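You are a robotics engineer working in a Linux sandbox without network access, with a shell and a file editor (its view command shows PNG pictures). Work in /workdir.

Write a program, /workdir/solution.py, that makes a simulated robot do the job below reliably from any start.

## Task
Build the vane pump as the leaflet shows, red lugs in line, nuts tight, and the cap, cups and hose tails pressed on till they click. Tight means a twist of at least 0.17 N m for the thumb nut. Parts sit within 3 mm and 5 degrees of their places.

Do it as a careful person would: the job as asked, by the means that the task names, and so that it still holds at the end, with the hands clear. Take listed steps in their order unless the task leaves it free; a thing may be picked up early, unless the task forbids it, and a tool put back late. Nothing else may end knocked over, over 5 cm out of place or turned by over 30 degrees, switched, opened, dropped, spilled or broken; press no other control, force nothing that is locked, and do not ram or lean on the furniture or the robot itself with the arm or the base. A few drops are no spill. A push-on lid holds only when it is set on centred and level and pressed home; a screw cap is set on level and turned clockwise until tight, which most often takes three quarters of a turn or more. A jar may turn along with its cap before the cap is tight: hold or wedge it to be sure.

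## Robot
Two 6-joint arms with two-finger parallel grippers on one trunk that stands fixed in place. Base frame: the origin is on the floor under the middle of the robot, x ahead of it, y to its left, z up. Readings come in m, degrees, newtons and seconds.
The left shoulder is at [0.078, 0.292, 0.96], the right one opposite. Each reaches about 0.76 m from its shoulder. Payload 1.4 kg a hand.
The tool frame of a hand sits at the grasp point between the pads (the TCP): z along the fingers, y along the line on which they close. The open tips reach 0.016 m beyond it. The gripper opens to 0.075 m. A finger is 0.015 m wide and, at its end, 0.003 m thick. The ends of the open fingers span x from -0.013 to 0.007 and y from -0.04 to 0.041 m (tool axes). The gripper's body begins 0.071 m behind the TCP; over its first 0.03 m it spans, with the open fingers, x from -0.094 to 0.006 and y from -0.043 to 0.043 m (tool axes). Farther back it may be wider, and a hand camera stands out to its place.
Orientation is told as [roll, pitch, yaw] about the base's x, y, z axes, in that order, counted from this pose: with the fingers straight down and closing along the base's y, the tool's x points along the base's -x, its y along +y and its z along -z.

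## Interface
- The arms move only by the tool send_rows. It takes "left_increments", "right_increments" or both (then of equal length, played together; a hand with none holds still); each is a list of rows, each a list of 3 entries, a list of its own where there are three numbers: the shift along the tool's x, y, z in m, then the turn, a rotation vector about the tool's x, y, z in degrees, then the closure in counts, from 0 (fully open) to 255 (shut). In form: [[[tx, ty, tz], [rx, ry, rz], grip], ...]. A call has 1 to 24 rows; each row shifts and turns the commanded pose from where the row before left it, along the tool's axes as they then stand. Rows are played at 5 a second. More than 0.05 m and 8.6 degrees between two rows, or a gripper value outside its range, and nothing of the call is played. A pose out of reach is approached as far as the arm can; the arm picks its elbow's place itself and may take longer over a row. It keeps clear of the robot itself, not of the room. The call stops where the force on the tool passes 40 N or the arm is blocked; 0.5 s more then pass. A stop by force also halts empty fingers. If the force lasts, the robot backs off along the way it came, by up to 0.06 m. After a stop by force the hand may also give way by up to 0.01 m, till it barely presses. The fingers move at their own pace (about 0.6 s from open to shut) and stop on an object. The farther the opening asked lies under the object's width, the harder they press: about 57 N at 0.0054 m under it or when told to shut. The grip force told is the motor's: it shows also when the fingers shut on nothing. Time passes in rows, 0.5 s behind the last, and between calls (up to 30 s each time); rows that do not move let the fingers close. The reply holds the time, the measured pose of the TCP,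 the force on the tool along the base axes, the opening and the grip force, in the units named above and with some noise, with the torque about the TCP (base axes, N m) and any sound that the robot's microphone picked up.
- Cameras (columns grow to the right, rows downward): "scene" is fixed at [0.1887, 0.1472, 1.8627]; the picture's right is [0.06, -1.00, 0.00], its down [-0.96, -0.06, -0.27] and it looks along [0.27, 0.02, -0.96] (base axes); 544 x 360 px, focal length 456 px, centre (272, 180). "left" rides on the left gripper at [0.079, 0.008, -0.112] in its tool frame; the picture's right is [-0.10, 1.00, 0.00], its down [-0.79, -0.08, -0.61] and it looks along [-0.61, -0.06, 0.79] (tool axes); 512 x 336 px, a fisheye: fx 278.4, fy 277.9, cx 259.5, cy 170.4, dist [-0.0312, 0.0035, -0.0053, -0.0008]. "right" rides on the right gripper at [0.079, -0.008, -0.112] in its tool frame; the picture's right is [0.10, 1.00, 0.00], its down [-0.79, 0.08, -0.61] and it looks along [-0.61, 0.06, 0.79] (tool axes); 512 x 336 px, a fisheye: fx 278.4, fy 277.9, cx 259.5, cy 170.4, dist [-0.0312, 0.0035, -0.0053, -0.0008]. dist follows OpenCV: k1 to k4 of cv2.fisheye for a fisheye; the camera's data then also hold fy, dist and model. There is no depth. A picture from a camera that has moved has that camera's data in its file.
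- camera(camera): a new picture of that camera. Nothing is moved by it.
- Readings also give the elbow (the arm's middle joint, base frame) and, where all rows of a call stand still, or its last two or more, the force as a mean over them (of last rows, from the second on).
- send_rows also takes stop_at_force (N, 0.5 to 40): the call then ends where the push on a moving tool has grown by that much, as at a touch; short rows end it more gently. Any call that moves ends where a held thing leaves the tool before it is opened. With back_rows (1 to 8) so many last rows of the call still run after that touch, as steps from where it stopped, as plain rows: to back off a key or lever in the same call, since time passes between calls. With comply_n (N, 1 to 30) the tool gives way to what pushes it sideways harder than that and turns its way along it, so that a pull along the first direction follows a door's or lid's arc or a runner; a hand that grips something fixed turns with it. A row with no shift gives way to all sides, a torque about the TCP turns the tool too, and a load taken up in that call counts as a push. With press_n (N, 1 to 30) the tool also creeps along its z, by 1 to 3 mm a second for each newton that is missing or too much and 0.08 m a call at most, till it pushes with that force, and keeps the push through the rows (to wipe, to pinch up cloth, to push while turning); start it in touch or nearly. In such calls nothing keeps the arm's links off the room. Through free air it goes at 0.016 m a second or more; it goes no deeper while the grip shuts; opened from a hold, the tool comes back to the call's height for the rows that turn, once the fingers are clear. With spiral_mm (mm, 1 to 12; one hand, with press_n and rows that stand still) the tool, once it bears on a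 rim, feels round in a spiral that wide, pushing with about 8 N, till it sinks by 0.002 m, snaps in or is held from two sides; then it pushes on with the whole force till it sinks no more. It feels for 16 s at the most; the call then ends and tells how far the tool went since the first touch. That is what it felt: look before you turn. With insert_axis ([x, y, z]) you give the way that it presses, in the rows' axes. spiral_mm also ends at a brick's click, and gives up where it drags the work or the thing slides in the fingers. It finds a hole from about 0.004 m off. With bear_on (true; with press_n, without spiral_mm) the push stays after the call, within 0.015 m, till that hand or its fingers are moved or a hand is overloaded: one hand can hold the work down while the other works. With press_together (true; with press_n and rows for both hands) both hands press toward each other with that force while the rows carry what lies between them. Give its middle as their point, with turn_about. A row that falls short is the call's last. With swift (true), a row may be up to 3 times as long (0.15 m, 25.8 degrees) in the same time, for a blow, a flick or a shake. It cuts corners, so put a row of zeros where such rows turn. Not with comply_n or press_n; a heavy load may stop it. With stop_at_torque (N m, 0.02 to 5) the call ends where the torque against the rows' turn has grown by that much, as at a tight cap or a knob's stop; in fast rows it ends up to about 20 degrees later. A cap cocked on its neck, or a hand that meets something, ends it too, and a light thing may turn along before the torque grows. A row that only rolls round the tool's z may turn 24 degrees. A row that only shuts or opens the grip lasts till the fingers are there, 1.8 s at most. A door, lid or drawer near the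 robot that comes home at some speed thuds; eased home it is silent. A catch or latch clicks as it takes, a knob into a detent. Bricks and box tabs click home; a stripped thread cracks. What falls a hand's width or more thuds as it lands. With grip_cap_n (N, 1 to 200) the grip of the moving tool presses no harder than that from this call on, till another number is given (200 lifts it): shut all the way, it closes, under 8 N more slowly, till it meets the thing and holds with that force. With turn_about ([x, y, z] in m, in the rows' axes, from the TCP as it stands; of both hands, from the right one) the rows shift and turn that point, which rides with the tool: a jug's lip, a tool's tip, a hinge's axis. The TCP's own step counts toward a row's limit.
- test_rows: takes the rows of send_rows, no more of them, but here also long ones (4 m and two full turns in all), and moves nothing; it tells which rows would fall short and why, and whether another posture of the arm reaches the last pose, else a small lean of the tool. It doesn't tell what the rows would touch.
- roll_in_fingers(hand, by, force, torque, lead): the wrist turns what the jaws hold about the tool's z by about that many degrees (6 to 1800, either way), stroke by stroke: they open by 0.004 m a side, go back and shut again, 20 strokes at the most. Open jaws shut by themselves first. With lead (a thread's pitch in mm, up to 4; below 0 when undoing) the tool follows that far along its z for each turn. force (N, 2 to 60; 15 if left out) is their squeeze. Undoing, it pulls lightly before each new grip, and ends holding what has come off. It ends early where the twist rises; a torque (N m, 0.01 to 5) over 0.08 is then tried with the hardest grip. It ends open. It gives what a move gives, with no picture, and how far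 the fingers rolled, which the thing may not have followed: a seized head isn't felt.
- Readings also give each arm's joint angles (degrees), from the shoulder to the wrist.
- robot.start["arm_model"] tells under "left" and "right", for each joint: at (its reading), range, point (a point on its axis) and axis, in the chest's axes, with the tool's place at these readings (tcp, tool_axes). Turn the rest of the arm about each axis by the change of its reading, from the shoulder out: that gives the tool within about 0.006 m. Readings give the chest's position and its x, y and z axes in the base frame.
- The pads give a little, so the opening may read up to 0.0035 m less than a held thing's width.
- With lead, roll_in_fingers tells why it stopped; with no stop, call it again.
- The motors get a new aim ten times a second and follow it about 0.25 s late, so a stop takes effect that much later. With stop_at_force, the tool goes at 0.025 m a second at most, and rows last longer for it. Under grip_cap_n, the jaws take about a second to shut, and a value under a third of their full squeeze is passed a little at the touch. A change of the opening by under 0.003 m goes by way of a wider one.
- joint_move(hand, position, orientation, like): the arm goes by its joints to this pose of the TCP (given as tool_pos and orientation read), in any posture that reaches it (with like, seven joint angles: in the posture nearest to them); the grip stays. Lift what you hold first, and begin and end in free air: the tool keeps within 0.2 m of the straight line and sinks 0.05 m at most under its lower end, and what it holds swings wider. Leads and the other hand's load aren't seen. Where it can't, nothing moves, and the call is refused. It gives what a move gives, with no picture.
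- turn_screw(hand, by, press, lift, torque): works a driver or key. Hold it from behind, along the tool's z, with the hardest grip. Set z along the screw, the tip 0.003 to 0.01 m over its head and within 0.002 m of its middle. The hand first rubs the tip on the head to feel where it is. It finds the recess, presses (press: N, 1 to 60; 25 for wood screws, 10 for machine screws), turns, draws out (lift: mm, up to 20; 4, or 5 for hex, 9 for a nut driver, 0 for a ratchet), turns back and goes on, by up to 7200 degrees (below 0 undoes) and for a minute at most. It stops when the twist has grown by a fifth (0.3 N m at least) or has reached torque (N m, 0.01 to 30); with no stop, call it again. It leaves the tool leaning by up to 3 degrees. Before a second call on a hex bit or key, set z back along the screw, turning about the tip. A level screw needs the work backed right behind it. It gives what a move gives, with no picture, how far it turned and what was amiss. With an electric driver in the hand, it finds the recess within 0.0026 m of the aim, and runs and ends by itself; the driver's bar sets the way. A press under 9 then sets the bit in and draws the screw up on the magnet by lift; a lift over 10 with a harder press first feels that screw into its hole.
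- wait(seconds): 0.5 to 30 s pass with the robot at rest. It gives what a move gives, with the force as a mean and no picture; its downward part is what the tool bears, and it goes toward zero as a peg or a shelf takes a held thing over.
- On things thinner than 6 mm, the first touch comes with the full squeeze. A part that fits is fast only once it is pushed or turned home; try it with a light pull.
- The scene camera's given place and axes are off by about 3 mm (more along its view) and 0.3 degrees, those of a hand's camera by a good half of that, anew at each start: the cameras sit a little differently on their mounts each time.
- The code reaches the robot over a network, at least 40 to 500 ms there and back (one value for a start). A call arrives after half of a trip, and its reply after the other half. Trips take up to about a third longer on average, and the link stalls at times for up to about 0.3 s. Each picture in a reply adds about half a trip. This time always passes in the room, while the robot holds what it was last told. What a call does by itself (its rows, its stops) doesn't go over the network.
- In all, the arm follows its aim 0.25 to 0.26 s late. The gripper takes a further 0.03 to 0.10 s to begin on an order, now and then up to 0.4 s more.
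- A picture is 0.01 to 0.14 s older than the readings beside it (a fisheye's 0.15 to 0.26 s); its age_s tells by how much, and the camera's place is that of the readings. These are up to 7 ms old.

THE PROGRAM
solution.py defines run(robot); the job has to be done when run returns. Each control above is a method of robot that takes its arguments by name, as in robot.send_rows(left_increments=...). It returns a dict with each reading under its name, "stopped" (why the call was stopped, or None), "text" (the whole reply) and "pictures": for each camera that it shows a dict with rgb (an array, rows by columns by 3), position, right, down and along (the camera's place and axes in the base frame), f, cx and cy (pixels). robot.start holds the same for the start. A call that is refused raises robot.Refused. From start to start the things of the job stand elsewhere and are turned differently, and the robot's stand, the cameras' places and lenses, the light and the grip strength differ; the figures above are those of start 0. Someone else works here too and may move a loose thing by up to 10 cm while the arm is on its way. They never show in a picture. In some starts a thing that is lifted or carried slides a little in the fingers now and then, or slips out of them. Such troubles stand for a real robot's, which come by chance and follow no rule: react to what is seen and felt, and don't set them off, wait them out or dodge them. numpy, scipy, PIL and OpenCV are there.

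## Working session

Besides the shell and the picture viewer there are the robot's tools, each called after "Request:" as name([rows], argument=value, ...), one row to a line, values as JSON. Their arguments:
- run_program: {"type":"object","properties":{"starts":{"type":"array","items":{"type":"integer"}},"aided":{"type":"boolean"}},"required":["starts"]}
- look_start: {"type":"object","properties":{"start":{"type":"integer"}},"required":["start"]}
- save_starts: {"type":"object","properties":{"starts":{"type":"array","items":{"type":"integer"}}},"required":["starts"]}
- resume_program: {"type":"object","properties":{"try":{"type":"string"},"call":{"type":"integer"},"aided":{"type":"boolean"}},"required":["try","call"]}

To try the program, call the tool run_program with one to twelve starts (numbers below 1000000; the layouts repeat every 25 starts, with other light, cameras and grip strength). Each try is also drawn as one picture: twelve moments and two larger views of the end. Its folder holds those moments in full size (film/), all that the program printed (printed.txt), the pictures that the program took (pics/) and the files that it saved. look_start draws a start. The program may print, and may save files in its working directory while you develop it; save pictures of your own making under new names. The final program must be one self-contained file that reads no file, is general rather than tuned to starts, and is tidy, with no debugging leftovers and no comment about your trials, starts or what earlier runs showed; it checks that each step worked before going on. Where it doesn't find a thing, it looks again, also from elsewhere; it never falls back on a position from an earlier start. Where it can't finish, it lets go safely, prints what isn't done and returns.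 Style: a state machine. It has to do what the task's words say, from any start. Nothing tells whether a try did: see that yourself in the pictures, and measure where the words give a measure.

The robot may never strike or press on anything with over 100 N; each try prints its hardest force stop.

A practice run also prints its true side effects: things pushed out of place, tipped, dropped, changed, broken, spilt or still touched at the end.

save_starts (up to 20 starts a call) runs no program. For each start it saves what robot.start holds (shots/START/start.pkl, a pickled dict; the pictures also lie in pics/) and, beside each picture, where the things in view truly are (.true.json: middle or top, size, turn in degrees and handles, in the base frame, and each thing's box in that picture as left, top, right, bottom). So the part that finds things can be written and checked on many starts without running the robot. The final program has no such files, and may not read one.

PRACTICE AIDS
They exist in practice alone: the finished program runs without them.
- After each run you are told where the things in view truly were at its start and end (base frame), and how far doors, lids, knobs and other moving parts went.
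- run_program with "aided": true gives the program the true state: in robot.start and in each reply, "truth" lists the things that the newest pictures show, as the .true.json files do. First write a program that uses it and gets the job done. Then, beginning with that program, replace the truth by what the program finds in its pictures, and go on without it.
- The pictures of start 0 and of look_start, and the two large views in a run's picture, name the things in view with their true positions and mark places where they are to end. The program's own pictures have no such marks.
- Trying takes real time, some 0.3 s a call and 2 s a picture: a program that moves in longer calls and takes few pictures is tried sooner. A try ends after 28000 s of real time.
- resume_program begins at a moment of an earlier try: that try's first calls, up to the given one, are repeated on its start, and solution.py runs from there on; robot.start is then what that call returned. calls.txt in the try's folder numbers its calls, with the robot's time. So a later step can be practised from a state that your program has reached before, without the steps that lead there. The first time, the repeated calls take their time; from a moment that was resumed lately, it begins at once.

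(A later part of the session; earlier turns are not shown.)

Request:
run_program(starts=[51,66,62,54], aided=true)

```text
start 51: the program ran to its end; ended at 126 s after 51 calls; force stops 0; side effects: none; picture: runs/050_start51/film.png
truly, at the start (base frame, m): slotted rotor middle [0.558, 0.374, 0.755], turned 88.0 degrees; cylinder ring middle [0.593, 0.244, 0.755], turned 16.0 degrees; end plate middle [0.8, 0.329, 0.75], turned 80.0 degrees; carbon vane middle [0.44, 0.425, 0.763], turned -19.0 degrees; carbon vane middle [0.429, 0.394, 0.763], turned -19.0 degrees; carbon vane middle [0.419, 0.364, 0.763], turned -19.0 degrees; carbon vane middle [0.408, 0.334, 0.763], turned -19.0 degrees; ball bearing middle [0.555, -0.12, 0.744], turned -76.0 degrees; felt filter middle [0.391, 0.062, 0.753], turned 162.0 degrees; felt filter middle [0.586, -0.205, 0.753], turned -99.0 degrees; thumb nut middle [0.387, -0.236, 0.752], turned 112.0 degrees; thumb nut middle [0.395, 0.12, 0.752], turned -80.0 degrees; thumb nut middle [0.392, -0.308, 0.752], turned 162.0 degrees; blue hose tail middle [0.559, -0.352, 0.761], turned 70.0 degrees; red hose tail middle [0.447, 0.084, 0.761], turned 15.0 degrees; bearing cap middle [0.363, -0.009, 0.757], turned 7.0 degrees
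truly, at the end (base frame, m): slotted rotor middle [0.558, 0.374, 0.755], turned 88.0 degrees; cylinder ring middle [0.593, 0.244, 0.755], turned 16.0 degrees; end plate middle [0.745, 0.325, 0.75], turned 83.0 degrees; carbon vane middle [0.419, 0.364, 0.763], turned -19.0 degrees; carbon vane middle [0.408, 0.334, 0.763], turned -19.0 degrees; ball bearing middle [0.555, -0.12, 0.744], turned -76.0 degrees; felt filter middle [0.391, 0.062, 0.753], turned 162.0 degrees; felt filter middle [0.586, -0.205, 0.753], turned -99.0 degrees; thumb nut middle [0.387, -0.236, 0.752], turned 112.0 degrees; thumb nut middle [0.395, 0.12, 0.752], turned -80.0 degrees; thumb nut middle [0.392, -0.308, 0.752], turned 162.0 degrees; blue hose tail middle [0.559, -0.352, 0.761], turned 70.0 degrees; red hose tail middle [0.447, 0.084, 0.761], turned 15.0 degrees; bearing cap middle [0.363, -0.009, 0.757], turned 7.0 degrees; filter cup middle [0.678, 0.111, 0.76], turned -26.0 degrees; filter cup middle [0.649, 0.05, 0.76], turned -175.0 degrees
end plate lean 60 (array([-50.5,  -2.2,   0.6]), 0)
ball bearing no tow
calls 51 real 241

start 66: the program ran to its end; ended at 138 s after 66 calls; force stops 0; side effects: none; picture: runs/050_start66/film.png
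truly, at the start (base frame, m): slotted rotor middle [0.418, 0.094, 0.755], turned 154.0 degrees; cylinder ring middle [0.588, 0.167, 0.755], turned -9.0 degrees; end plate middle [0.577, 0.32, 0.75], turned 25.0 degrees; carbon vane middle [0.353, 0.279, 0.763], turned 16.0 degrees; carbon vane middle [0.362, 0.248, 0.763], turned 16.0 degrees; carbon vane middle [0.371, 0.217, 0.763], turned 16.0 degrees; carbon vane middle [0.379, 0.186, 0.763], turned 16.0 degrees; ball bearing middle [0.677, -0.396, 0.744], turned -91.0 degrees; felt filter middle [0.343, -0.374, 0.753], turned 165.0 degrees; felt filter middle [0.778, -0.425, 0.753], turned -128.0 degrees; thumb nut middle [0.387, -0.292, 0.752], turned -78.0 degrees; thumb nut middle [0.401, -0.053, 0.752], turned 120.0 degrees; thumb nut middle [0.425, -0.243, 0.769], turned -112.0 degrees; blue hose tail middle [0.423, -0.131, 0.761], turned -59.0 degrees; red hose tail middle [0.58, -0.26, 0.761], turned -87.0 degrees; bearing cap middle [0.72, -0.244, 0.757], turned -174.0 degrees
truly, at the end (base frame, m): slotted rotor middle [0.418, 0.094, 0.755], turned 154.0 degrees; cylinder ring middle [0.588, 0.167, 0.755], turned -9.0 degrees; end plate middle [0.577, 0.32, 0.75], turned 25.0 degrees; carbon vane middle [0.353, 0.279, 0.763], turned 16.0 degrees; carbon vane middle [0.362, 0.248, 0.763], turned 16.0 degrees; carbon vane middle [0.371, 0.217, 0.763], turned 16.0 degrees; carbon vane middle [0.379, 0.186, 0.763], turned 16.0 degrees; dowel pin middle [0.562, -0.215, 0.754], turned -157.0 degrees; ball bearing middle [0.677, -0.396, 0.744], turned -91.0 degrees; felt filter middle [0.343, -0.374, 0.753], turned 165.0 degrees; felt filter middle [0.722, -0.437, 0.753], turned -129.0 degrees;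 thumb nut middle [0.387, -0.292, 0.752], turned -78.0 degrees; thumb nut middle [0.401, -0.053, 0.752], turned 120.0 degrees; thumb nut middle [0.425, -0.243, 0.769], turned -112.0 degrees; blue hose tail middle [0.423, -0.131, 0.761], turned -59.0 degrees; red hose tail middle [0.58, -0.26, 0.761], turned -87.0 degrees
felt filter lean 70 (array([-54. , -14.8,  -0.6]), 0)
bearing cap lean 45 None
calls 66 real 258

start 62: the program ran to its end; ended at 161 s after 66 calls; force stops 0; side effects: none; picture: runs/050_start62/film.png
truly, at the start (base frame, m): slotted rotor middle [0.365, 0.248, 0.755], turned 78.0 degrees; cylinder ring middle [0.566, 0.304, 0.755], turned 159.0 degrees; end plate middle [0.572, 0.489, 0.75], turned -169.0 degrees; carbon vane middle [0.384, 0.472, 0.763], turned 6.0 degrees; carbon vane middle [0.388, 0.44, 0.763], turned 6.0 degrees; carbon vane middle [0.391, 0.408, 0.763], turned 6.0 degrees; carbon vane middle [0.394, 0.376, 0.763], turned 6.0 degrees; dowel pin middle [0.525, -0.2, 0.754], turned -108.0 degrees; ball bearing middle [0.756, -0.19, 0.744], turned 9.0 degrees; felt filter middle [0.33, -0.215, 0.753], turned 169.0 degrees; felt filter middle [0.62, -0.198, 0.753], turned -54.0 degrees; thumb nut middle [0.367, 0.095, 0.752], turned 8.0 degrees; thumb nut middle [0.551, -0.267, 0.752], turned -11.0 degrees; thumb nut middle [0.33, 0.053, 0.752], turned 80.0 degrees; blue hose tail middle [0.662, -0.267, 0.761], turned 80.0 degrees; red hose tail middle [0.499, -0.144, 0.761], turned -6.0 degrees
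truly, at the end (base frame, m): slotted rotor middle [0.365, 0.248, 0.755], turned 78.0 degrees; cylinder ring middle [0.565, 0.304, 0.755], turned 159.0 degrees; end plate middle [0.572, 0.489, 0.75], turned -169.0 degrees; carbon vane middle [0.384, 0.472, 0.763], turned 6.0 degrees; carbon vane middle [0.388, 0.44, 0.763], turned 6.0 degrees; carbon vane middle [0.391, 0.408, 0.763], turned 6.0 degrees; carbon vane middle [0.394, 0.376, 0.763], turned 6.0 degrees; dowel pin middle [0.591, 0.065, 0.754], turned -124.0 degrees; dowel pin middle [0.525, -0.2, 0.754], turned -108.0 degrees; ball bearing middle [0.709, -0.159, 0.744], turned 11.0 degrees; felt filter middle [0.33, -0.215, 0.753], turned 169.0 degrees; felt filter middle [0.62, -0.198, 0.753], turned -54.0 degrees; thumb nut middle [0.367, 0.095, 0.752], turned 8.0 degrees; thumb nut middle [0.551, -0.267, 0.752], turned -11.0 degrees; thumb nut middle [0.33, 0.053, 0.752], turned 80.0 degrees; blue hose tail middle [0.662, -0.267, 0.761], turned 80.0 degrees
ball bearing lean 50 (array([-48.9,  27.8,  -0.3]), 0)
cylinder ring lean 20 (array([-0.8,  3.9,  1.1]), 0)
calls 66 real 263

start 54: the program ran to its end; ended at 128 s after 55 calls; force stops 0; side effects: none; picture: runs/050_start54/film.png
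truly, at the start (base frame, m): slotted rotor middle [0.355, 0.185, 0.755], turned -174.0 degrees; cylinder ring middle [0.639, 0.183, 0.755], turned -111.0 degrees; end plate middle [0.668, 0.337, 0.75], turned 171.0 degrees; carbon vane middle [0.466, 0.271, 0.763], turned 17.0 degrees; carbon vane middle [0.475, 0.24, 0.763], turned 17.0 degrees; carbon vane middle [0.485, 0.21, 0.763], turned 17.0 degrees; carbon vane middle [0.494, 0.179, 0.763], turned 17.0 degrees; dowel pin middle [0.595, -0.195, 0.754], turned -24.0 degrees; dowel pin middle [0.429, -0.139, 0.754], turned 84.0 degrees; ball bearing middle [0.35, -0.342, 0.744], turned 58.0 degrees; felt filter middle [0.62, -0.394, 0.753], turned -137.0 degrees; felt filter middle [0.703, -0.12, 0.753], turned -61.0 degrees; thumb nut middle [0.365, -0.273, 0.752], turned -146.0 degrees; thumb nut middle [0.402, -0.186, 0.752], turned -33.0 degrees; thumb nut middle [0.705, -0.347, 0.752], turned 47.0 degrees; blue hose tail middle [0.498, -0.475, 0.75], turned 5.0 degrees
truly, at the end (base frame, m): slotted rotor middle [0.355, 0.185, 0.755], turned -174.0 degrees; cylinder ring middle [0.639, 0.183, 0.755], turned -111.0 degrees; end plate middle [0.604, 0.331, 0.75], turned 173.0 degrees; carbon vane middle [0.466, 0.271, 0.763], turned 17.0 degrees; carbon vane middle [0.475, 0.24, 0.763], turned 17.0 degrees; carbon vane middle [0.485, 0.21, 0.763], turned 17.0 degrees; carbon vane middle [0.494, 0.179, 0.763], turned 17.0 degrees; dowel pin middle [0.595, -0.195, 0.754], turned -24.0 degrees; dowel pin middle [0.429, -0.139, 0.754], turned 84.0 degrees; ball bearing middle [0.35, -0.342, 0.744], turned 58.0 degrees; felt filter middle [0.62, -0.394, 0.753], turned -137.0 degrees; felt filter middle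 [0.703, -0.12, 0.753], turned -61.0 degrees; thumb nut middle [0.365, -0.273, 0.752], turned -146.0 degrees; thumb nut middle [0.402, -0.186, 0.752], turned -33.0 degrees; thumb nut middle [0.645, -0.279, 0.752], turned 47.0 degrees; blue hose tail middle [0.498, -0.475, 0.75], turned 5.0 degrees
thumb nut lean 35 (array([-54. ,  63.5,  -2.9]), 0)
end plate lean 35 (array([-64.4,  -2.3,   0.7]), 0)
calls 55 real 237
```

```bash
cd /workdir && cat src/70_job.py
```

```text
# ---------------------------------------------------------------- the job

SURVEY = {"left": [(0.27, 0.12, 0, -6), (0.40, 0.12, -10, 0), (0.51, 0.16, -15, 14), (0.515, 0.40, 5, 13),
                   (0.40, 0.42, 0, 0), (0.27, 0.40, 0, -6)],
          "right": [(0.27, -0.10, 0, -6), (0.40, -0.10, 0, 0), (0.50, -0.13, 15, 14), (0.52, -0.33, 0, 12),
                    (0.40, -0.33, 0, 0), (0.27, -0.33, 0, -6)]}


def viewpoint(arm, point, aside, lean):
    """A pose from which the arm's camera shows a point, about so many degrees aside and leaning; or None."""
    facing, options = heading(point - arm_axis(arm.side)), []
    for share, slant, distance in itertools.product((1, 0.75, 0.5), (0, 10, 20, 30), (0.24, 0.27, 0.3, 0.34)):
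        R = hand_axes(facing + aside * share, slant)
        T = pose(point - R @ carry(arm.mount, unit(np.array([0, -0.22, 1])) * distance), R)
        q = arm.joints_for(T)
        if joint_room(q) > 2 and q[2] > STRETCHED - 4 and T[2, 3] > TABLE + 0.145 and T[0, 3] > 0.24 and (T @ arm.mount)[0, 3] > 0.2:
            options.append((abs(aside) * (1 - share) / 30 + abs(slant - lean) / 10 + distance * 20, T))
    return min(options, key=lambda option: option[0], default=(0, None))[1]


State = enum.Enum("State", "SURVEY SEARCH SEARCH_PUMP CHOOSE DRAW_NEAR APPROACH GRASP CARRY SET_DOWN INSERT PRESS RELEASE "
                           "SCREW INSPECT CHECK PUSH RECOVER FINISH")


class Job:
    """The state machine: each state is a method that does its step, checks it and names the next state."""

    def __init__(self, robot):
        self.robot, self.arms = robot, [Arm(robot, side) for side in SIGN]
        self.arm, self.bench, self.load, self.given_up, self.unsure = self.arms[0], None, None, False, []
        self.begin_step()

    def begin_step(self):
        self.tries, self.failed, self.stray, self.felt = collections.Counter(), [], None, None
        self.entered = self.tight = self.pump_lost = False
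        for arm in self.arms:
            arm.clicked = False

    def run(self):
        state = State.SURVEY
        while state:
            dbg("#", state.name, "t", max(arm.reply["time"] for arm in self.arms), "call", self.robot.n, dbg_cpu())
            try:
                state = getattr(self, state.name.lower())()
            except Exception as trouble:
                dbg(traceback.format_exc() * (not isinstance(trouble, Interrupted)), end="")
                print(f"{state.name} was interrupted: {trouble}")
                state = State.RECOVER if self.may("recover", 6) else State.FINISH if self.may("finish", 2) else None
        left = SEATS[len(self.bench.fitted) if self.bench else 0:]
        for label, seats in (("Not done: ", left), ("Not seen in its place: ", self.unsure)):
            if seats:
                print(label + ", ".join(seat.kind.name for seat in seats))

    @property
    def seat(self):
        return SEATS[len(self.bench.fitted)]

    def may(self, what, times):
        """Counts another try at something for the present part; whether that many are allowed."""
        self.tries[what] += 1
        return self.tries[what] <= times

    def use(self, arm):
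        if arm is not self.arm:
            self.arm.park(self.bench and self.bench.relief())
            self.arm = arm
        return arm

    def sweep(self, count):
        """Pictures of the whole bench, from other angles at each count."""
        pictures, aside = [], (0, 20, -20)[(count - 1) % 3]
        for arm in sorted(self.arms, key=lambda arm: arm is not self.arm):
            for x, y, yaw, lean in SURVEY[arm.side]:
                self.use(arm).travel(arm.true_pose(pose([x, y, 0.93], hand_axes(yaw + aside, lean))), rest=2, opening=0)
                pictures.append(arm.picture())
        return pictures

    def views_around(self, pump):
        """Near pictures of the pump from all sides that the arms can reach."""
        for arm, (aside, lean) in itertools.product(self.arms[::-1], ((-65, 0), (0, 25), (65, 0))):
            if (view := viewpoint(arm, pump[:3, 3] + UP * 0.03, aside, lean)) is not None:
                self.use(arm).travel(view, self.bench and self.bench.relief(), rest=2)
                yield arm.picture()

    def sight_seat(self):
        """The pump's pose, and how many mm over its seat the present part shows, or None where it is not clear."""
        seat, bench, picture = self.seat, self.bench, self.arm.picture()
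        pump = bench.sight_pump([picture], [(seat.kind.shape, bench.pump @ seat.place)])
        pump = bench.pump if pump is None else pump
        height, score = height_seen(picture, seat, pump, [(bench.pump_shape, shifted(pump, -3 * MM * UP))])
        dbg_shot(picture, [(seat.kind.shape, shifted(pump @ seat.place, UP * height * MM))], "check")
        dbg("   seen h %.1f score %.2f" % (height, score), dbg_truth(self))
        return pump, height if score > {VANE: 0.55, DOWEL: 0.33}.get(seat.kind, 0.4) else None

    def go_over_seat(self):
        """Brings the fingertips of the better arm over the seat; tells the pose, on the pump, in which they bear on its part."""
        seat, relief = self.seat, self.bench.relief()
        arm, tool = fingertip_hold(self.arms, relief, seat.kind, self.bench.pump @ seat.place)
        self.use(arm).travel(shifted(tool, UP * (seat.hover + 2) * MM), relief, opening=seat.kind.spread_to_push)
        return inverse(self.bench.pump) @ tool

    # ------------------------------------------------------------ finding

    def survey(self):
        if not self.may("survey", 3):
            return State.FINISH
        for arm in self.arms if self.tries["survey"] == 1 else ():
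            arm.find_mount(self.robot.start["pictures"][arm.side])
            arm.park()
        pictures = self.sweep(self.tries["survey"])
        for arm in self.arms:
            learn_wood(arm, pictures)
        calibration = find_pump(self.arms, pictures)
        if calibration is None:
            return State.SURVEY
        for picture in self.views_around(calibration.pump):
            pictures.append(picture)
            calibration.learn(picture)
        for picture in pictures:
            picture.arm.place(picture)
        self.bench = Bench(calibration, pictures)
        dbg("pump", calibration.values[-3:], len(self.bench.things), "things")
        return State.CHOOSE

    def search(self):
        """Finds the loose parts anew."""
        if not self.may("search", 7):
            return State.FINISH
        bench, kind, self.pump_lost = self.bench, self.seat.kind, False
        before = list(bench.things)  # dbg
        bench.renew(self.sweep(self.tries["search"]))
        dbg_search(self, before)
        missing = sum(seat.kind is kind for seat in SEATS[len(bench.fitted):]) > len(bench.things_of(kind))
        return State.SEARCH_PUMP if missing else State.CHOOSE

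    def search_pump(self):
        """A missing part may have fallen onto the pump, or have stayed in its seat when it was tried there."""
        pictures = list(self.views_around(self.bench.pump))
        self.stray = self.bench.find_fallen(pictures, self.seat)
        dbg_shots(pictures, self.stray)
        if self.stray:
            self.bench.things.append(self.stray)
            return State.CHOOSE
        return State.INSPECT if self.tries["insert"] and self.may("inspect", 1) else State.CHOOSE

    def choose(self):
        if len(self.bench.fitted) == len(SEATS) or not self.may("fetch", 16):
            return State.FINISH
        self.route = Route(self.arms, self.bench, self.seat, self.failed)
        wanted = [self.stray] if self.stray in self.bench.things else self.bench.things_of(self.seat.kind)
        self.pick = pick = self.route.start(wanted) or self.clearing_pick(wanted)
        if pick is None or pick.arm.joints_for(pick.tool)[2] < STRETCHED - 6:
            self.tow = Tow.easiest(self.arms, self.bench, [pick.thing] if pick else wanted)
            if self.tow and self.may("draw", 3):
                return State.DRAW_NEAR
        if pick is None:
            return State.SEARCH
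        dbg("##", len(self.bench.fitted), self.pick.thing.kind.name, self.pick.arm.side, np.array(self.route.note), self.pick.arm.joints_for(self.pick.tool).round(), "at", self.pick.thing.middle * 1e3, "rest", self.pick.thing.rest, "makeshift" * int(self.pick.makeshift))
        return State.APPROACH

    def clearing_pick(self, wanted):
        """A pick that takes another part out of the hand's way to one of these, or None."""
        for other in self.bench.things:
            blocked = [thing for thing in wanted if thing is not other and math.dist(thing.middle, other.middle) < 0.25]
            if self.route.start(blocked, other):
                route = Route(self.arms, self.bench, next(seat for seat in SEATS if seat.kind is other.kind))
                if pick := route.start([other]):
                    self.route, pick.makeshift = route, True
                    return pick
        return None

    # ------------------------------------------------------------ fetching

    def draw_near(self):
        tow, thing, arm = self.tow, self.tow.thing, self.use(self.tow.arm)
        arm.travel(tow.tool(0, 0, 30), self.bench.relief(), opening=0)
        picture = arm.picture()
        seen, _ = glimpse(picture, thing, 4, 5, near(self.bench.solids(thing), thing.middle))
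        dbg("   tow %.2f" % seen.score, (seen.middle - thing.middle) / MM, thing.middle / MM, arm.joints.round())
        dbg_shot(picture, [seen.solid], "tow")
        if seen.score > 0.25 or self.tries["draw"] > 1:
            tow.pull((seen if seen.score > 0.25 else thing).middle)
            arm.rise(40)
        return State.SEARCH

    def approach(self):
        """Looks at the part from over it, or from beside where something hides it from there."""
        pick, thing, arm = self.pick, self.pick.thing, self.use(self.pick.arm)
        relief, blockers = self.bench.relief(), near(self.bench.solids(thing), thing.middle)
        views = [shifted(pick.tool, UP * 0.04)] + [viewpoint(arm, thing.middle, aside, 10) for aside in (50, -50)]
        for view in (view for view in views if view is not None):
            arm.travel(view, relief, opening=pick.opening)
            picture = arm.picture()
            seen, fit = glimpse(picture, thing, 4, 5, blockers)
            dbg("   hover %.2f %.2f/%d" % (seen.score, fit.support, fit.seen), twist_between(thing.pose, seen.pose, thing.middle)[2:], "miss", arm.miss(view))
            dbg_shot(picture, [seen.solid], "hover")
            if seen.score > 0.25 or paint_match(picture, thing, blockers) is not None:
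                break
        if seen.score > 0.25 and thing.kind in (RING, PLATE):
            seen, fit = find_lug(picture, seen, blockers)
        elif seen.score < 0.42 and thing.kind.tumbles:
            other = find_tumbled(picture, thing, blockers)[0]
            dbg("   tumbled? %.2f rest %d" % (other.score, other.rest))
            if other.score > max(seen.score + 0.15, 0.42):
                thing.pose = other.pose
                return State.CHOOSE
        if seen.score <= 0.25:
            return State.SEARCH
        change = twist_between(thing.pose, seen.pose, thing.middle)
        pick.follow(seen.pose)
        self.doubt = fit.doubt
        if np.linalg.norm(change[3:]) > 7 or abs(change[2]) > 8:
            return State.CHOOSE
        if view is not views[0]:
            arm.travel(shifted(pick.tool, UP * 0.04), relief)
        return State.GRASP

    def grasp(self):
        pick, thing, arm = self.pick, self.pick.thing, self.arm
        arm.settle(shifted(pick.tool, UP * 0.03), 3.0)
        arm.settle(pick.tool, 2.2, 2)
        picture = arm.picture()
        fit = Fit(picture, thing.kind.shape, thing.pose, self.doubt + spread([0.1] * 3, [0.5] * 3), thing.middle,
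                  blockers=near(self.bench.solids(thing), thing.middle))
        dbg("   at %.2f/%d" % (fit.support, fit.seen), twist_between(thing.pose, fit.pose, thing.middle)[2:])
        dbg_shot(picture, [(thing.kind.shape, fit.pose)], "at")
        if fit.support > 0.25:
            pick.follow(thing.settled(fit.pose).pose)
        if fit.support > 0.25 or self.tries["miss"]:
            if np.linalg.norm(arm.miss(pick.tool)) > 2.8:
                arm.settle(pick.tool, 2.2, 2)
            arm.ease()
            arm.open_to(0, grip_cap_n=thing.kind.squeeze)
        load = Load(pick)
        dbg("   closed %.1f %.1f" % (arm.width, arm.squeeze), arm.miss(pick.tool))
        if not load.firm:
            arm.open_to(pick.opening)
            arm.rise(40)
            return State.CHOOSE if self.may("miss", 1) else State.SEARCH
        self.load, self.felt, self.entered = load, None, False
        self.bench.things.remove(thing)
        self.route.relief = self.bench.relief()
        load.bear()
        arm.rise(35)
        picture = arm.picture()
        load.measure(picture)
        dbg_shot(picture, [(load.kind.shape, load.pose)], "held")
        return State.CARRY if load.firm else State.RECOVER

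    def carry(self):
        """Takes the part over its seat, or to a free place if it had better be gripped anew."""
        load, arm = self.load, self.arm
        doubtful = (load.slide > 4.5 or self.tries["insert"] == 3) and self.tries["set down"] < 2
        reluctance = np.inf if load.makeshift or self.given_up or self.pump_lost else 99 * doubtful
        self.goal = self.route.destination(load, reluctance) or Goal(self.pick.thing.pose, 0, False)
        dbg("   goal lift %.1f" % self.goal.lift, self.goal.is_seat, np.array(self.route.note), "slide %.1f" % load.slide)
        height = self.seat.hover if self.goal.is_seat else 25
        arm.travel(load.tool_for(shifted(self.goal.pose, UP * height * MM)), self.route.relief, carry(load.place, load.kind.points))
        if not load.firm:
            return State.RECOVER
        return State.INSERT if self.goal.is_seat else State.SET_DOWN

    def has_slid(self, picture, *behind):
        """Measures the held part; whether its way has to be planned anew."""
        before = self.load.place
        self.load.measure(picture, *behind)
        return math.dist(before[:3, 3], self.load.place[:3, 3]) > 3 * MM and self.may("replan", 4)

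    def set_down(self):
        load, arm, picture = self.load, self.arm, self.arm.picture()
        if self.has_slid(picture):
            return State.CARRY
        dbg_shot(picture, [(load.kind.shape, load.pose)], "down")
        tool = load.tool_for(shifted(self.goal.pose, UP * max(self.goal.lift - 2, 0) * MM))
        arm.settle(shifted(tool, UP * 6 * MM), 2.0, 2)
        arm.reach([arm.joints_for(shifted(tool, UP * z * MM)) for z in (4, 2, 0, -1.5, -1)], 1, pushes=downward([0, 0, 0, 0, 1.5]))
        if not load.firm:
            return State.RECOVER
        thing = Thing(load.kind, self.goal.pose).settled(shifted(load.pose, UP * (self.goal.pose - load.pose)[2, 3]))
        dbg("   down", arm.miss(tool))
        load.let_go(self.route.relief)
        self.load = None
        self.bench.things.append(Thing(load.kind, load.kind.like_rest(thing.pose)))
        self.tries.update(["set down"] + ["insert"] * (self.tries["insert"] == 3))
        arm.rise(40, rest=0)
        return State.FINISH if self.given_up else State.SEARCH if self.pump_lost else State.CHOOSE

    # ------------------------------------------------------------ fitting

    def insert(self):
        load, seat, bench, picture = self.load, self.seat, self.bench, self.arm.picture()
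        known, pump = bench.pump, bench.sight_pump([picture], [(load.kind.shape, load.pose)])
        self.pump_lost = pump is None and self.may("lose pump", 1)
        pump = known if pump is None else pump
        slid = self.has_slid(picture, bench.pump_shape, pump)
        dbg_shot(picture, [(load.kind.shape, load.pose), (self.bench.pump_shape, pump)], "over")
        if slid or self.pump_lost or bench.pump is not known and self.may("replan", 4):
            self.route.relief = bench.relief()
            return State.CARRY
        if not self.may("insert", 8):
            return State.FINISH
        goal = pump @ inverse(known) @ self.goal.pose
        way = self.way = Insertion.easiest(load, seat, pump, goal, self.route.relief, self.tries["insert"] - 1)
        self.nut_foot, self.nut_height, self.arm.clicked = goal[:3, 3], 6.0, False
        self.entered = way.work_in(self.goal.lift)
        if not self.entered:
            self.failed.append(way.seated)
            way.withdraw()
            if way.height > seat.mouths[0] + 3:
                return State.CARRY
        return State.PRESS if seat.hold == "click" else State.RELEASE

    def press(self):
        self.way.press((8, 12, 16), 2)
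        return State.RELEASE

    def release(self):
        dbg("   release", self.way.now, "h %.1f" % self.way.height)
        self.load.let_go(self.route.relief)
        self.load = None
        if self.seat.hold == "thread":
            return State.SCREW
        self.arm.rise(45)
        return State.CHECK

    def screw(self):
        relief = self.bench.relief()
        spanner = min((Spanner(arm, relief, self.nut_foot, self.nut_height) for arm in self.arms),
                      key=lambda each: each.cost + 0.2 * (each.arm is not self.arm))
        dbg("   spanner %.1f lean %d %d..%d" % (spanner.cost, spanner.lean, spanner.first, spanner.last), spanner.arm.side)
        if spanner.arm is not self.arm:
            self.arm.rise(45)
            self.use(spanner.arm).travel(spanner.tool(spanner.middle, 45), relief, opening=30)
            spanner.foot = carry(self.sight_seat()[0], self.seat.place[:3, 3])
        self.tight = spanner.tighten()
        self.arm.rise(45)
        return State.CHECK

    def push(self):
        """Bears down on the part with the fingertips, which also tells how high it sits."""
        seat, tool = self.seat, self.go_over_seat()
        pump, height = self.sight_seat()
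        touch = Touch(self.arm, pump @ tool, carry(pump @ seat.place, UP * seat.kind.shoulder * MM), flat(0))
        if touch.feel_from(seat.mouths[0] + 6 if height is None else height + 7):
            touch.press((6, 12, 18, 24) if seat.hold else (4, 8, 12), 0.5, seat.twist, 0 if seat.hold else 0.3)
        self.felt = touch.now[2]
        dbg("   felt", touch.now)
        self.arm.rise(50)
        return State.CHECK

    def inspect(self):
        self.go_over_seat()
        return State.CHECK

    def is_in_place(self, seen):
        """Judges the present part by the height at which it was seen and felt, and by what else was felt and heard."""
        seat, looks_right = self.seat, seen is not None and seen < 2
        feels_right = self.felt is not None and -4 < self.felt < 2.6
        if seat.hold:
            return (self.tight or self.arm.clicked) and (seen is None or seen < 3 or feels_right)
        if seat.kind is BEARING:
            return feels_right and (seen is None or seen < 3)
        if seat.kind is VANE and seen is None:
            return self.entered or feels_right and self.tries["inspect"] > 0
        return looks_right or feels_right

    def check(self):
        """Goes on only if the present part is in its place."""
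        seat, (pump, seen) = self.seat, self.sight_seat()
        height = seen if self.felt is None else self.felt
        dbg("   check", seen, self.felt, self.entered, self.tight, self.arm.clicked, "OK" if self.is_in_place(seen) else "BAD")
        if self.is_in_place(seen):
            self.unsure += [seat] * (seat.kind is VANE and seen is None and not self.entered)
            self.bench.fit(seat)
            self.begin_step()
            return State.CHOOSE
        if seat.kind is VANE and seen is None and not self.tries["inspect"]:
            return State.SEARCH
        if seat.hold == "thread" and seen is not None and self.may("screw", 2):
            self.nut_foot, self.nut_height = carry(pump, seat.place[:3, 3]), seen
            return State.SCREW
        if seat.hold != "thread" and (self.felt is None or height > -4) and self.may("push", 3 + 2 * self.tries["take back"]):
            return State.PUSH
        if height is None or height < -4:
            self.felt = None
            return State.SEARCH
        if seat.hold == "thread" or not self.may("take back", 2):
            return State.FINISH
        self.stray = Thing(seat.kind, shifted(pump @ seat.place, UP * max(height, 0) * MM))
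        self.bench.things.append(self.stray)
        return State.CHOOSE

    # ------------------------------------------------------------ troubles and the end

    def recover(self):
        """Gets the hand clear, keeping hold of a part that is still between the fingers and comes along."""
        arm, load = self.arm, self.load
        if load and arm.width > 2 and arm.squeeze > 5:
            if not load.firm:
                load.width, load.makeshift = arm.width, True
            start = arm.reading[2, 3]
            arm.rise(25)
            if arm.reading[2, 3] > start + 12 * MM:
                return State.CARRY
        self.load, arm.weight = None, 0.0
        if arm.width > 2 and arm.squeeze > 5:
            arm.ease()
            arm.open_to(opening_for(arm.width, 4))
        arm.rise(50)
        return State.SEARCH if self.bench else State.SURVEY

    def finish(self):
        if self.load and not self.given_up:
            self.given_up = True
            return State.CARRY
        if self.load:
            self.load.let_go(self.route.relief)
        for arm in self.arms:
            arm.park(self.bench and self.bench.relief())
        return None


def run(robot):
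    Job(robot).run()
```

```bash
cd /workdir && cat src/90_dbg.py && cat dev/build.py && python dev/build.py && tail -5 solution.py && grep -A6 "tow\|landed\|pulled" runs/050_start62/log.txt | head -40
```

```text
import sys, time, pickle, traceback
np.set_printoptions(linewidth=250, suppress=True, precision=1)
cv2.setNumThreads(1)
SHOTS = []
import resource
def dbg_cpu(): return "cpu %.0f rss %d" % (time.process_time(), resource.getrusage(0).ru_maxrss >> 10)
def dbg_shot(p, items, tag):
    im = cv2.resize(p.rgb, None, fx=2, fy=2, interpolation=cv2.INTER_CUBIC)
    for sh, T in items:
        for u in p.project(carry(T, visible_edges(p, sh, T)[0])): cv2.circle(im, (int((u[0]+.5)*32), int((u[1]+.5)*32)), 9, (0, 255, 0), -1, cv2.LINE_AA, 4)
    cv2.putText(im, '%d %s' % (len(SHOTS), tag), (280, 30), 0, 0.8, (255, 255, 0), 2); cv2.imwrite('s%03d.jpg' % len(SHOTS), im[..., ::-1])
    d = {k: v for k, v in p.__dict__.items() if k not in ('arm', 'tones', 'rgb', 'free')}; d['free'] = np.packbits(p.free); d['png'] = cv2.imencode('.png', p.rgb)[1]
    pickle.dump(dict(pic=d, tag=tag, poses=[T for _, T in items], side=p.arm.side, width=p.arm.width, truth=JOB[0].robot.truth, fitted=len(JOB[0].bench.fitted) if JOB[0].bench else -1, pump=JOB[0].bench and JOB[0].bench.pump), open('s%03d.pkl' % len(SHOTS), 'wb'))
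    print('     shot', len(SHOTS), tag); SHOTS.append(tag)
def dbg_shots(pictures, thing):
    for p in pictures: dbg_shot(p, [thing.solid] if thing else [], 'fallen')
def dbg_truth(job):
    kind = job.seat.kind; P = job.bench.pump @ job.seat.place; c = carry(P, kind.middle); L = [t for t in job.robot.truth if t['name'] == kind.name]
    if not L: return ''
    t = min(L, key=lambda t: math.dist(t['centre'], c))
    return 'TRUTH %s foot %.0f tilt %s yaw %s' % ((np.array(t['centre']) - c) / MM, (t['foot_top_z'][0] - TABLE) / MM, t['tilt'], t['yaw'])
def dbg_search(job, before):
    now = job.bench.things; f = lambda t: '%s(%d,%d,%d)r%d/%.2f' % (t.kind.name, *((t.middle - [0, 0, TABLE]) * 1e3), t.rest, t.score)
    same = lambda a, b: a.kind is b.kind and math.dist(a.middle, b.middle) < .012 and a.rest == b.rest
    print('   SEARCH', len(now), 'of', 20 - len(job.bench.fitted), 'gone', [f(a) for a in before if not any(same(a, b) for b in now)], 'new', [f(a) for a in now if not any(same(a, b) for b in before)])
    print('   truth', [(t['name'], np.round(np.array(t['centre']) * 1e3).tolist(), t['tilt']) for t in job.robot.seen if t['name'] == job.seat.kind.name][-8:])
class Tap:
    def __init__(s, robot): s.r = robot; s.start = robot.start; s.Refused = robot.Refused; s.truth = []; s.seen = []; s.n = 0; s.f = open('trace.txt', 'w', buffering=1)
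    def __getattr__(s, n):
        def f(**k):
            x = getattr(s.r, n)(**k); s.n += 1
            s.f.write('%d %s %s\n%s\n' % (s.n, n, {a: (len(b) if 'incr' in a else b) for a, b in k.items()}, '' if n == 'camera' else x['text']))
            for l in x['text'].splitlines():
                if l.startswith('heard'): print('   >>', l)
            if x.get('truth'): s.truth = x['truth']; s.seen = [t for t in s.seen if not any(t['name'] == u['name'] and math.dist(t['centre'], u['centre']) < .002 for u in s.truth)][-60:] + s.truth
            return x
        return f
JOB = []
def run(robot):
    out = sys.stdout; sys.stdout = open('log.txt', 'w', buffering=1); t = time.time()
    try:
        JOB.append(Job(Tap(robot))); JOB[0].run()
    except Exception:
        traceback.print_exc(file=sys.stdout); print(traceback.format_exc().splitlines()[-1], file=out)
    print('real %.0f' % (time.time() - t)); sys.stdout = out; print('fitted', JOB[0].bench and len(JOB[0].bench.fitted), 'calls', JOB[0].robot.n, 'real %.0f' % (time.time() - t))
import glob,sys,re
final=len(sys.argv)>1; out=''
for f in sorted(glob.glob('/workdir/src/*.py')):
    if final and 'dbg' in f: continue
    out+=open(f).read()
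if final:
    out=''.join(l for l in out.splitlines(True) if not re.match(r'\s*dbg\w*\(',l) and '# dbg' not in l)
    out=re.sub(r'\n{4,}','\n\n\n',out); assert 'dbg' not in out
compile(out,'solution.py','exec'); open('/workdir/solution.py','w').write(out); print(len(out.splitlines()),'lines')
2663 lines
    try:
        JOB.append(Job(Tap(robot))); JOB[0].run()
    except Exception:
        traceback.print_exc(file=sys.stdout); print(traceback.format_exc().splitlines()[-1], file=out)
    print('real %.0f' % (time.time() - t)); sys.stdout = out; print('fitted', JOB[0].bench and len(JOB[0].bench.fitted), 'calls', JOB[0].robot.n, 'real %.0f' % (time.time() - t))
   tows 10.4 11.1 11.6 8.7 9.3 8.9 9.5 10.2 11.7 14.0
   tow 0.41 [-3.3 -0.8 -0.6] [ 757.9 -186.8  744.3] [ 10.  75.  46.   5.  79. -99.]
     shot 0 tow
     settle [ 0.2 -0.1  2.2]
     settle [1.2 0.  3.5]
     settle [ 0.8 -0.1  0.9]
   landed [-3.4 -1.3 -5.8  0.6  0.  -0.6] [ 10.  80.  46.   0.  79. -99.]
   pulled [57.2 -4.6 -6.2 -0.3  0.5 -0.3] [ 4.5 -0.4  2.5]
   tows 1.4 2.1 2.1 2.7 5.7
   tow 0.81 [-1.6 -1.7  0.1] [565.8 300.1 753.9] [-0. 43. 82. 33. 89.  0.]
     shot 1 tow
     settle [2.3 0.2 1. ]
     settle [ 2.  -0.6  1. ]
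     settle [-0.3  0.6 -0.4]
```

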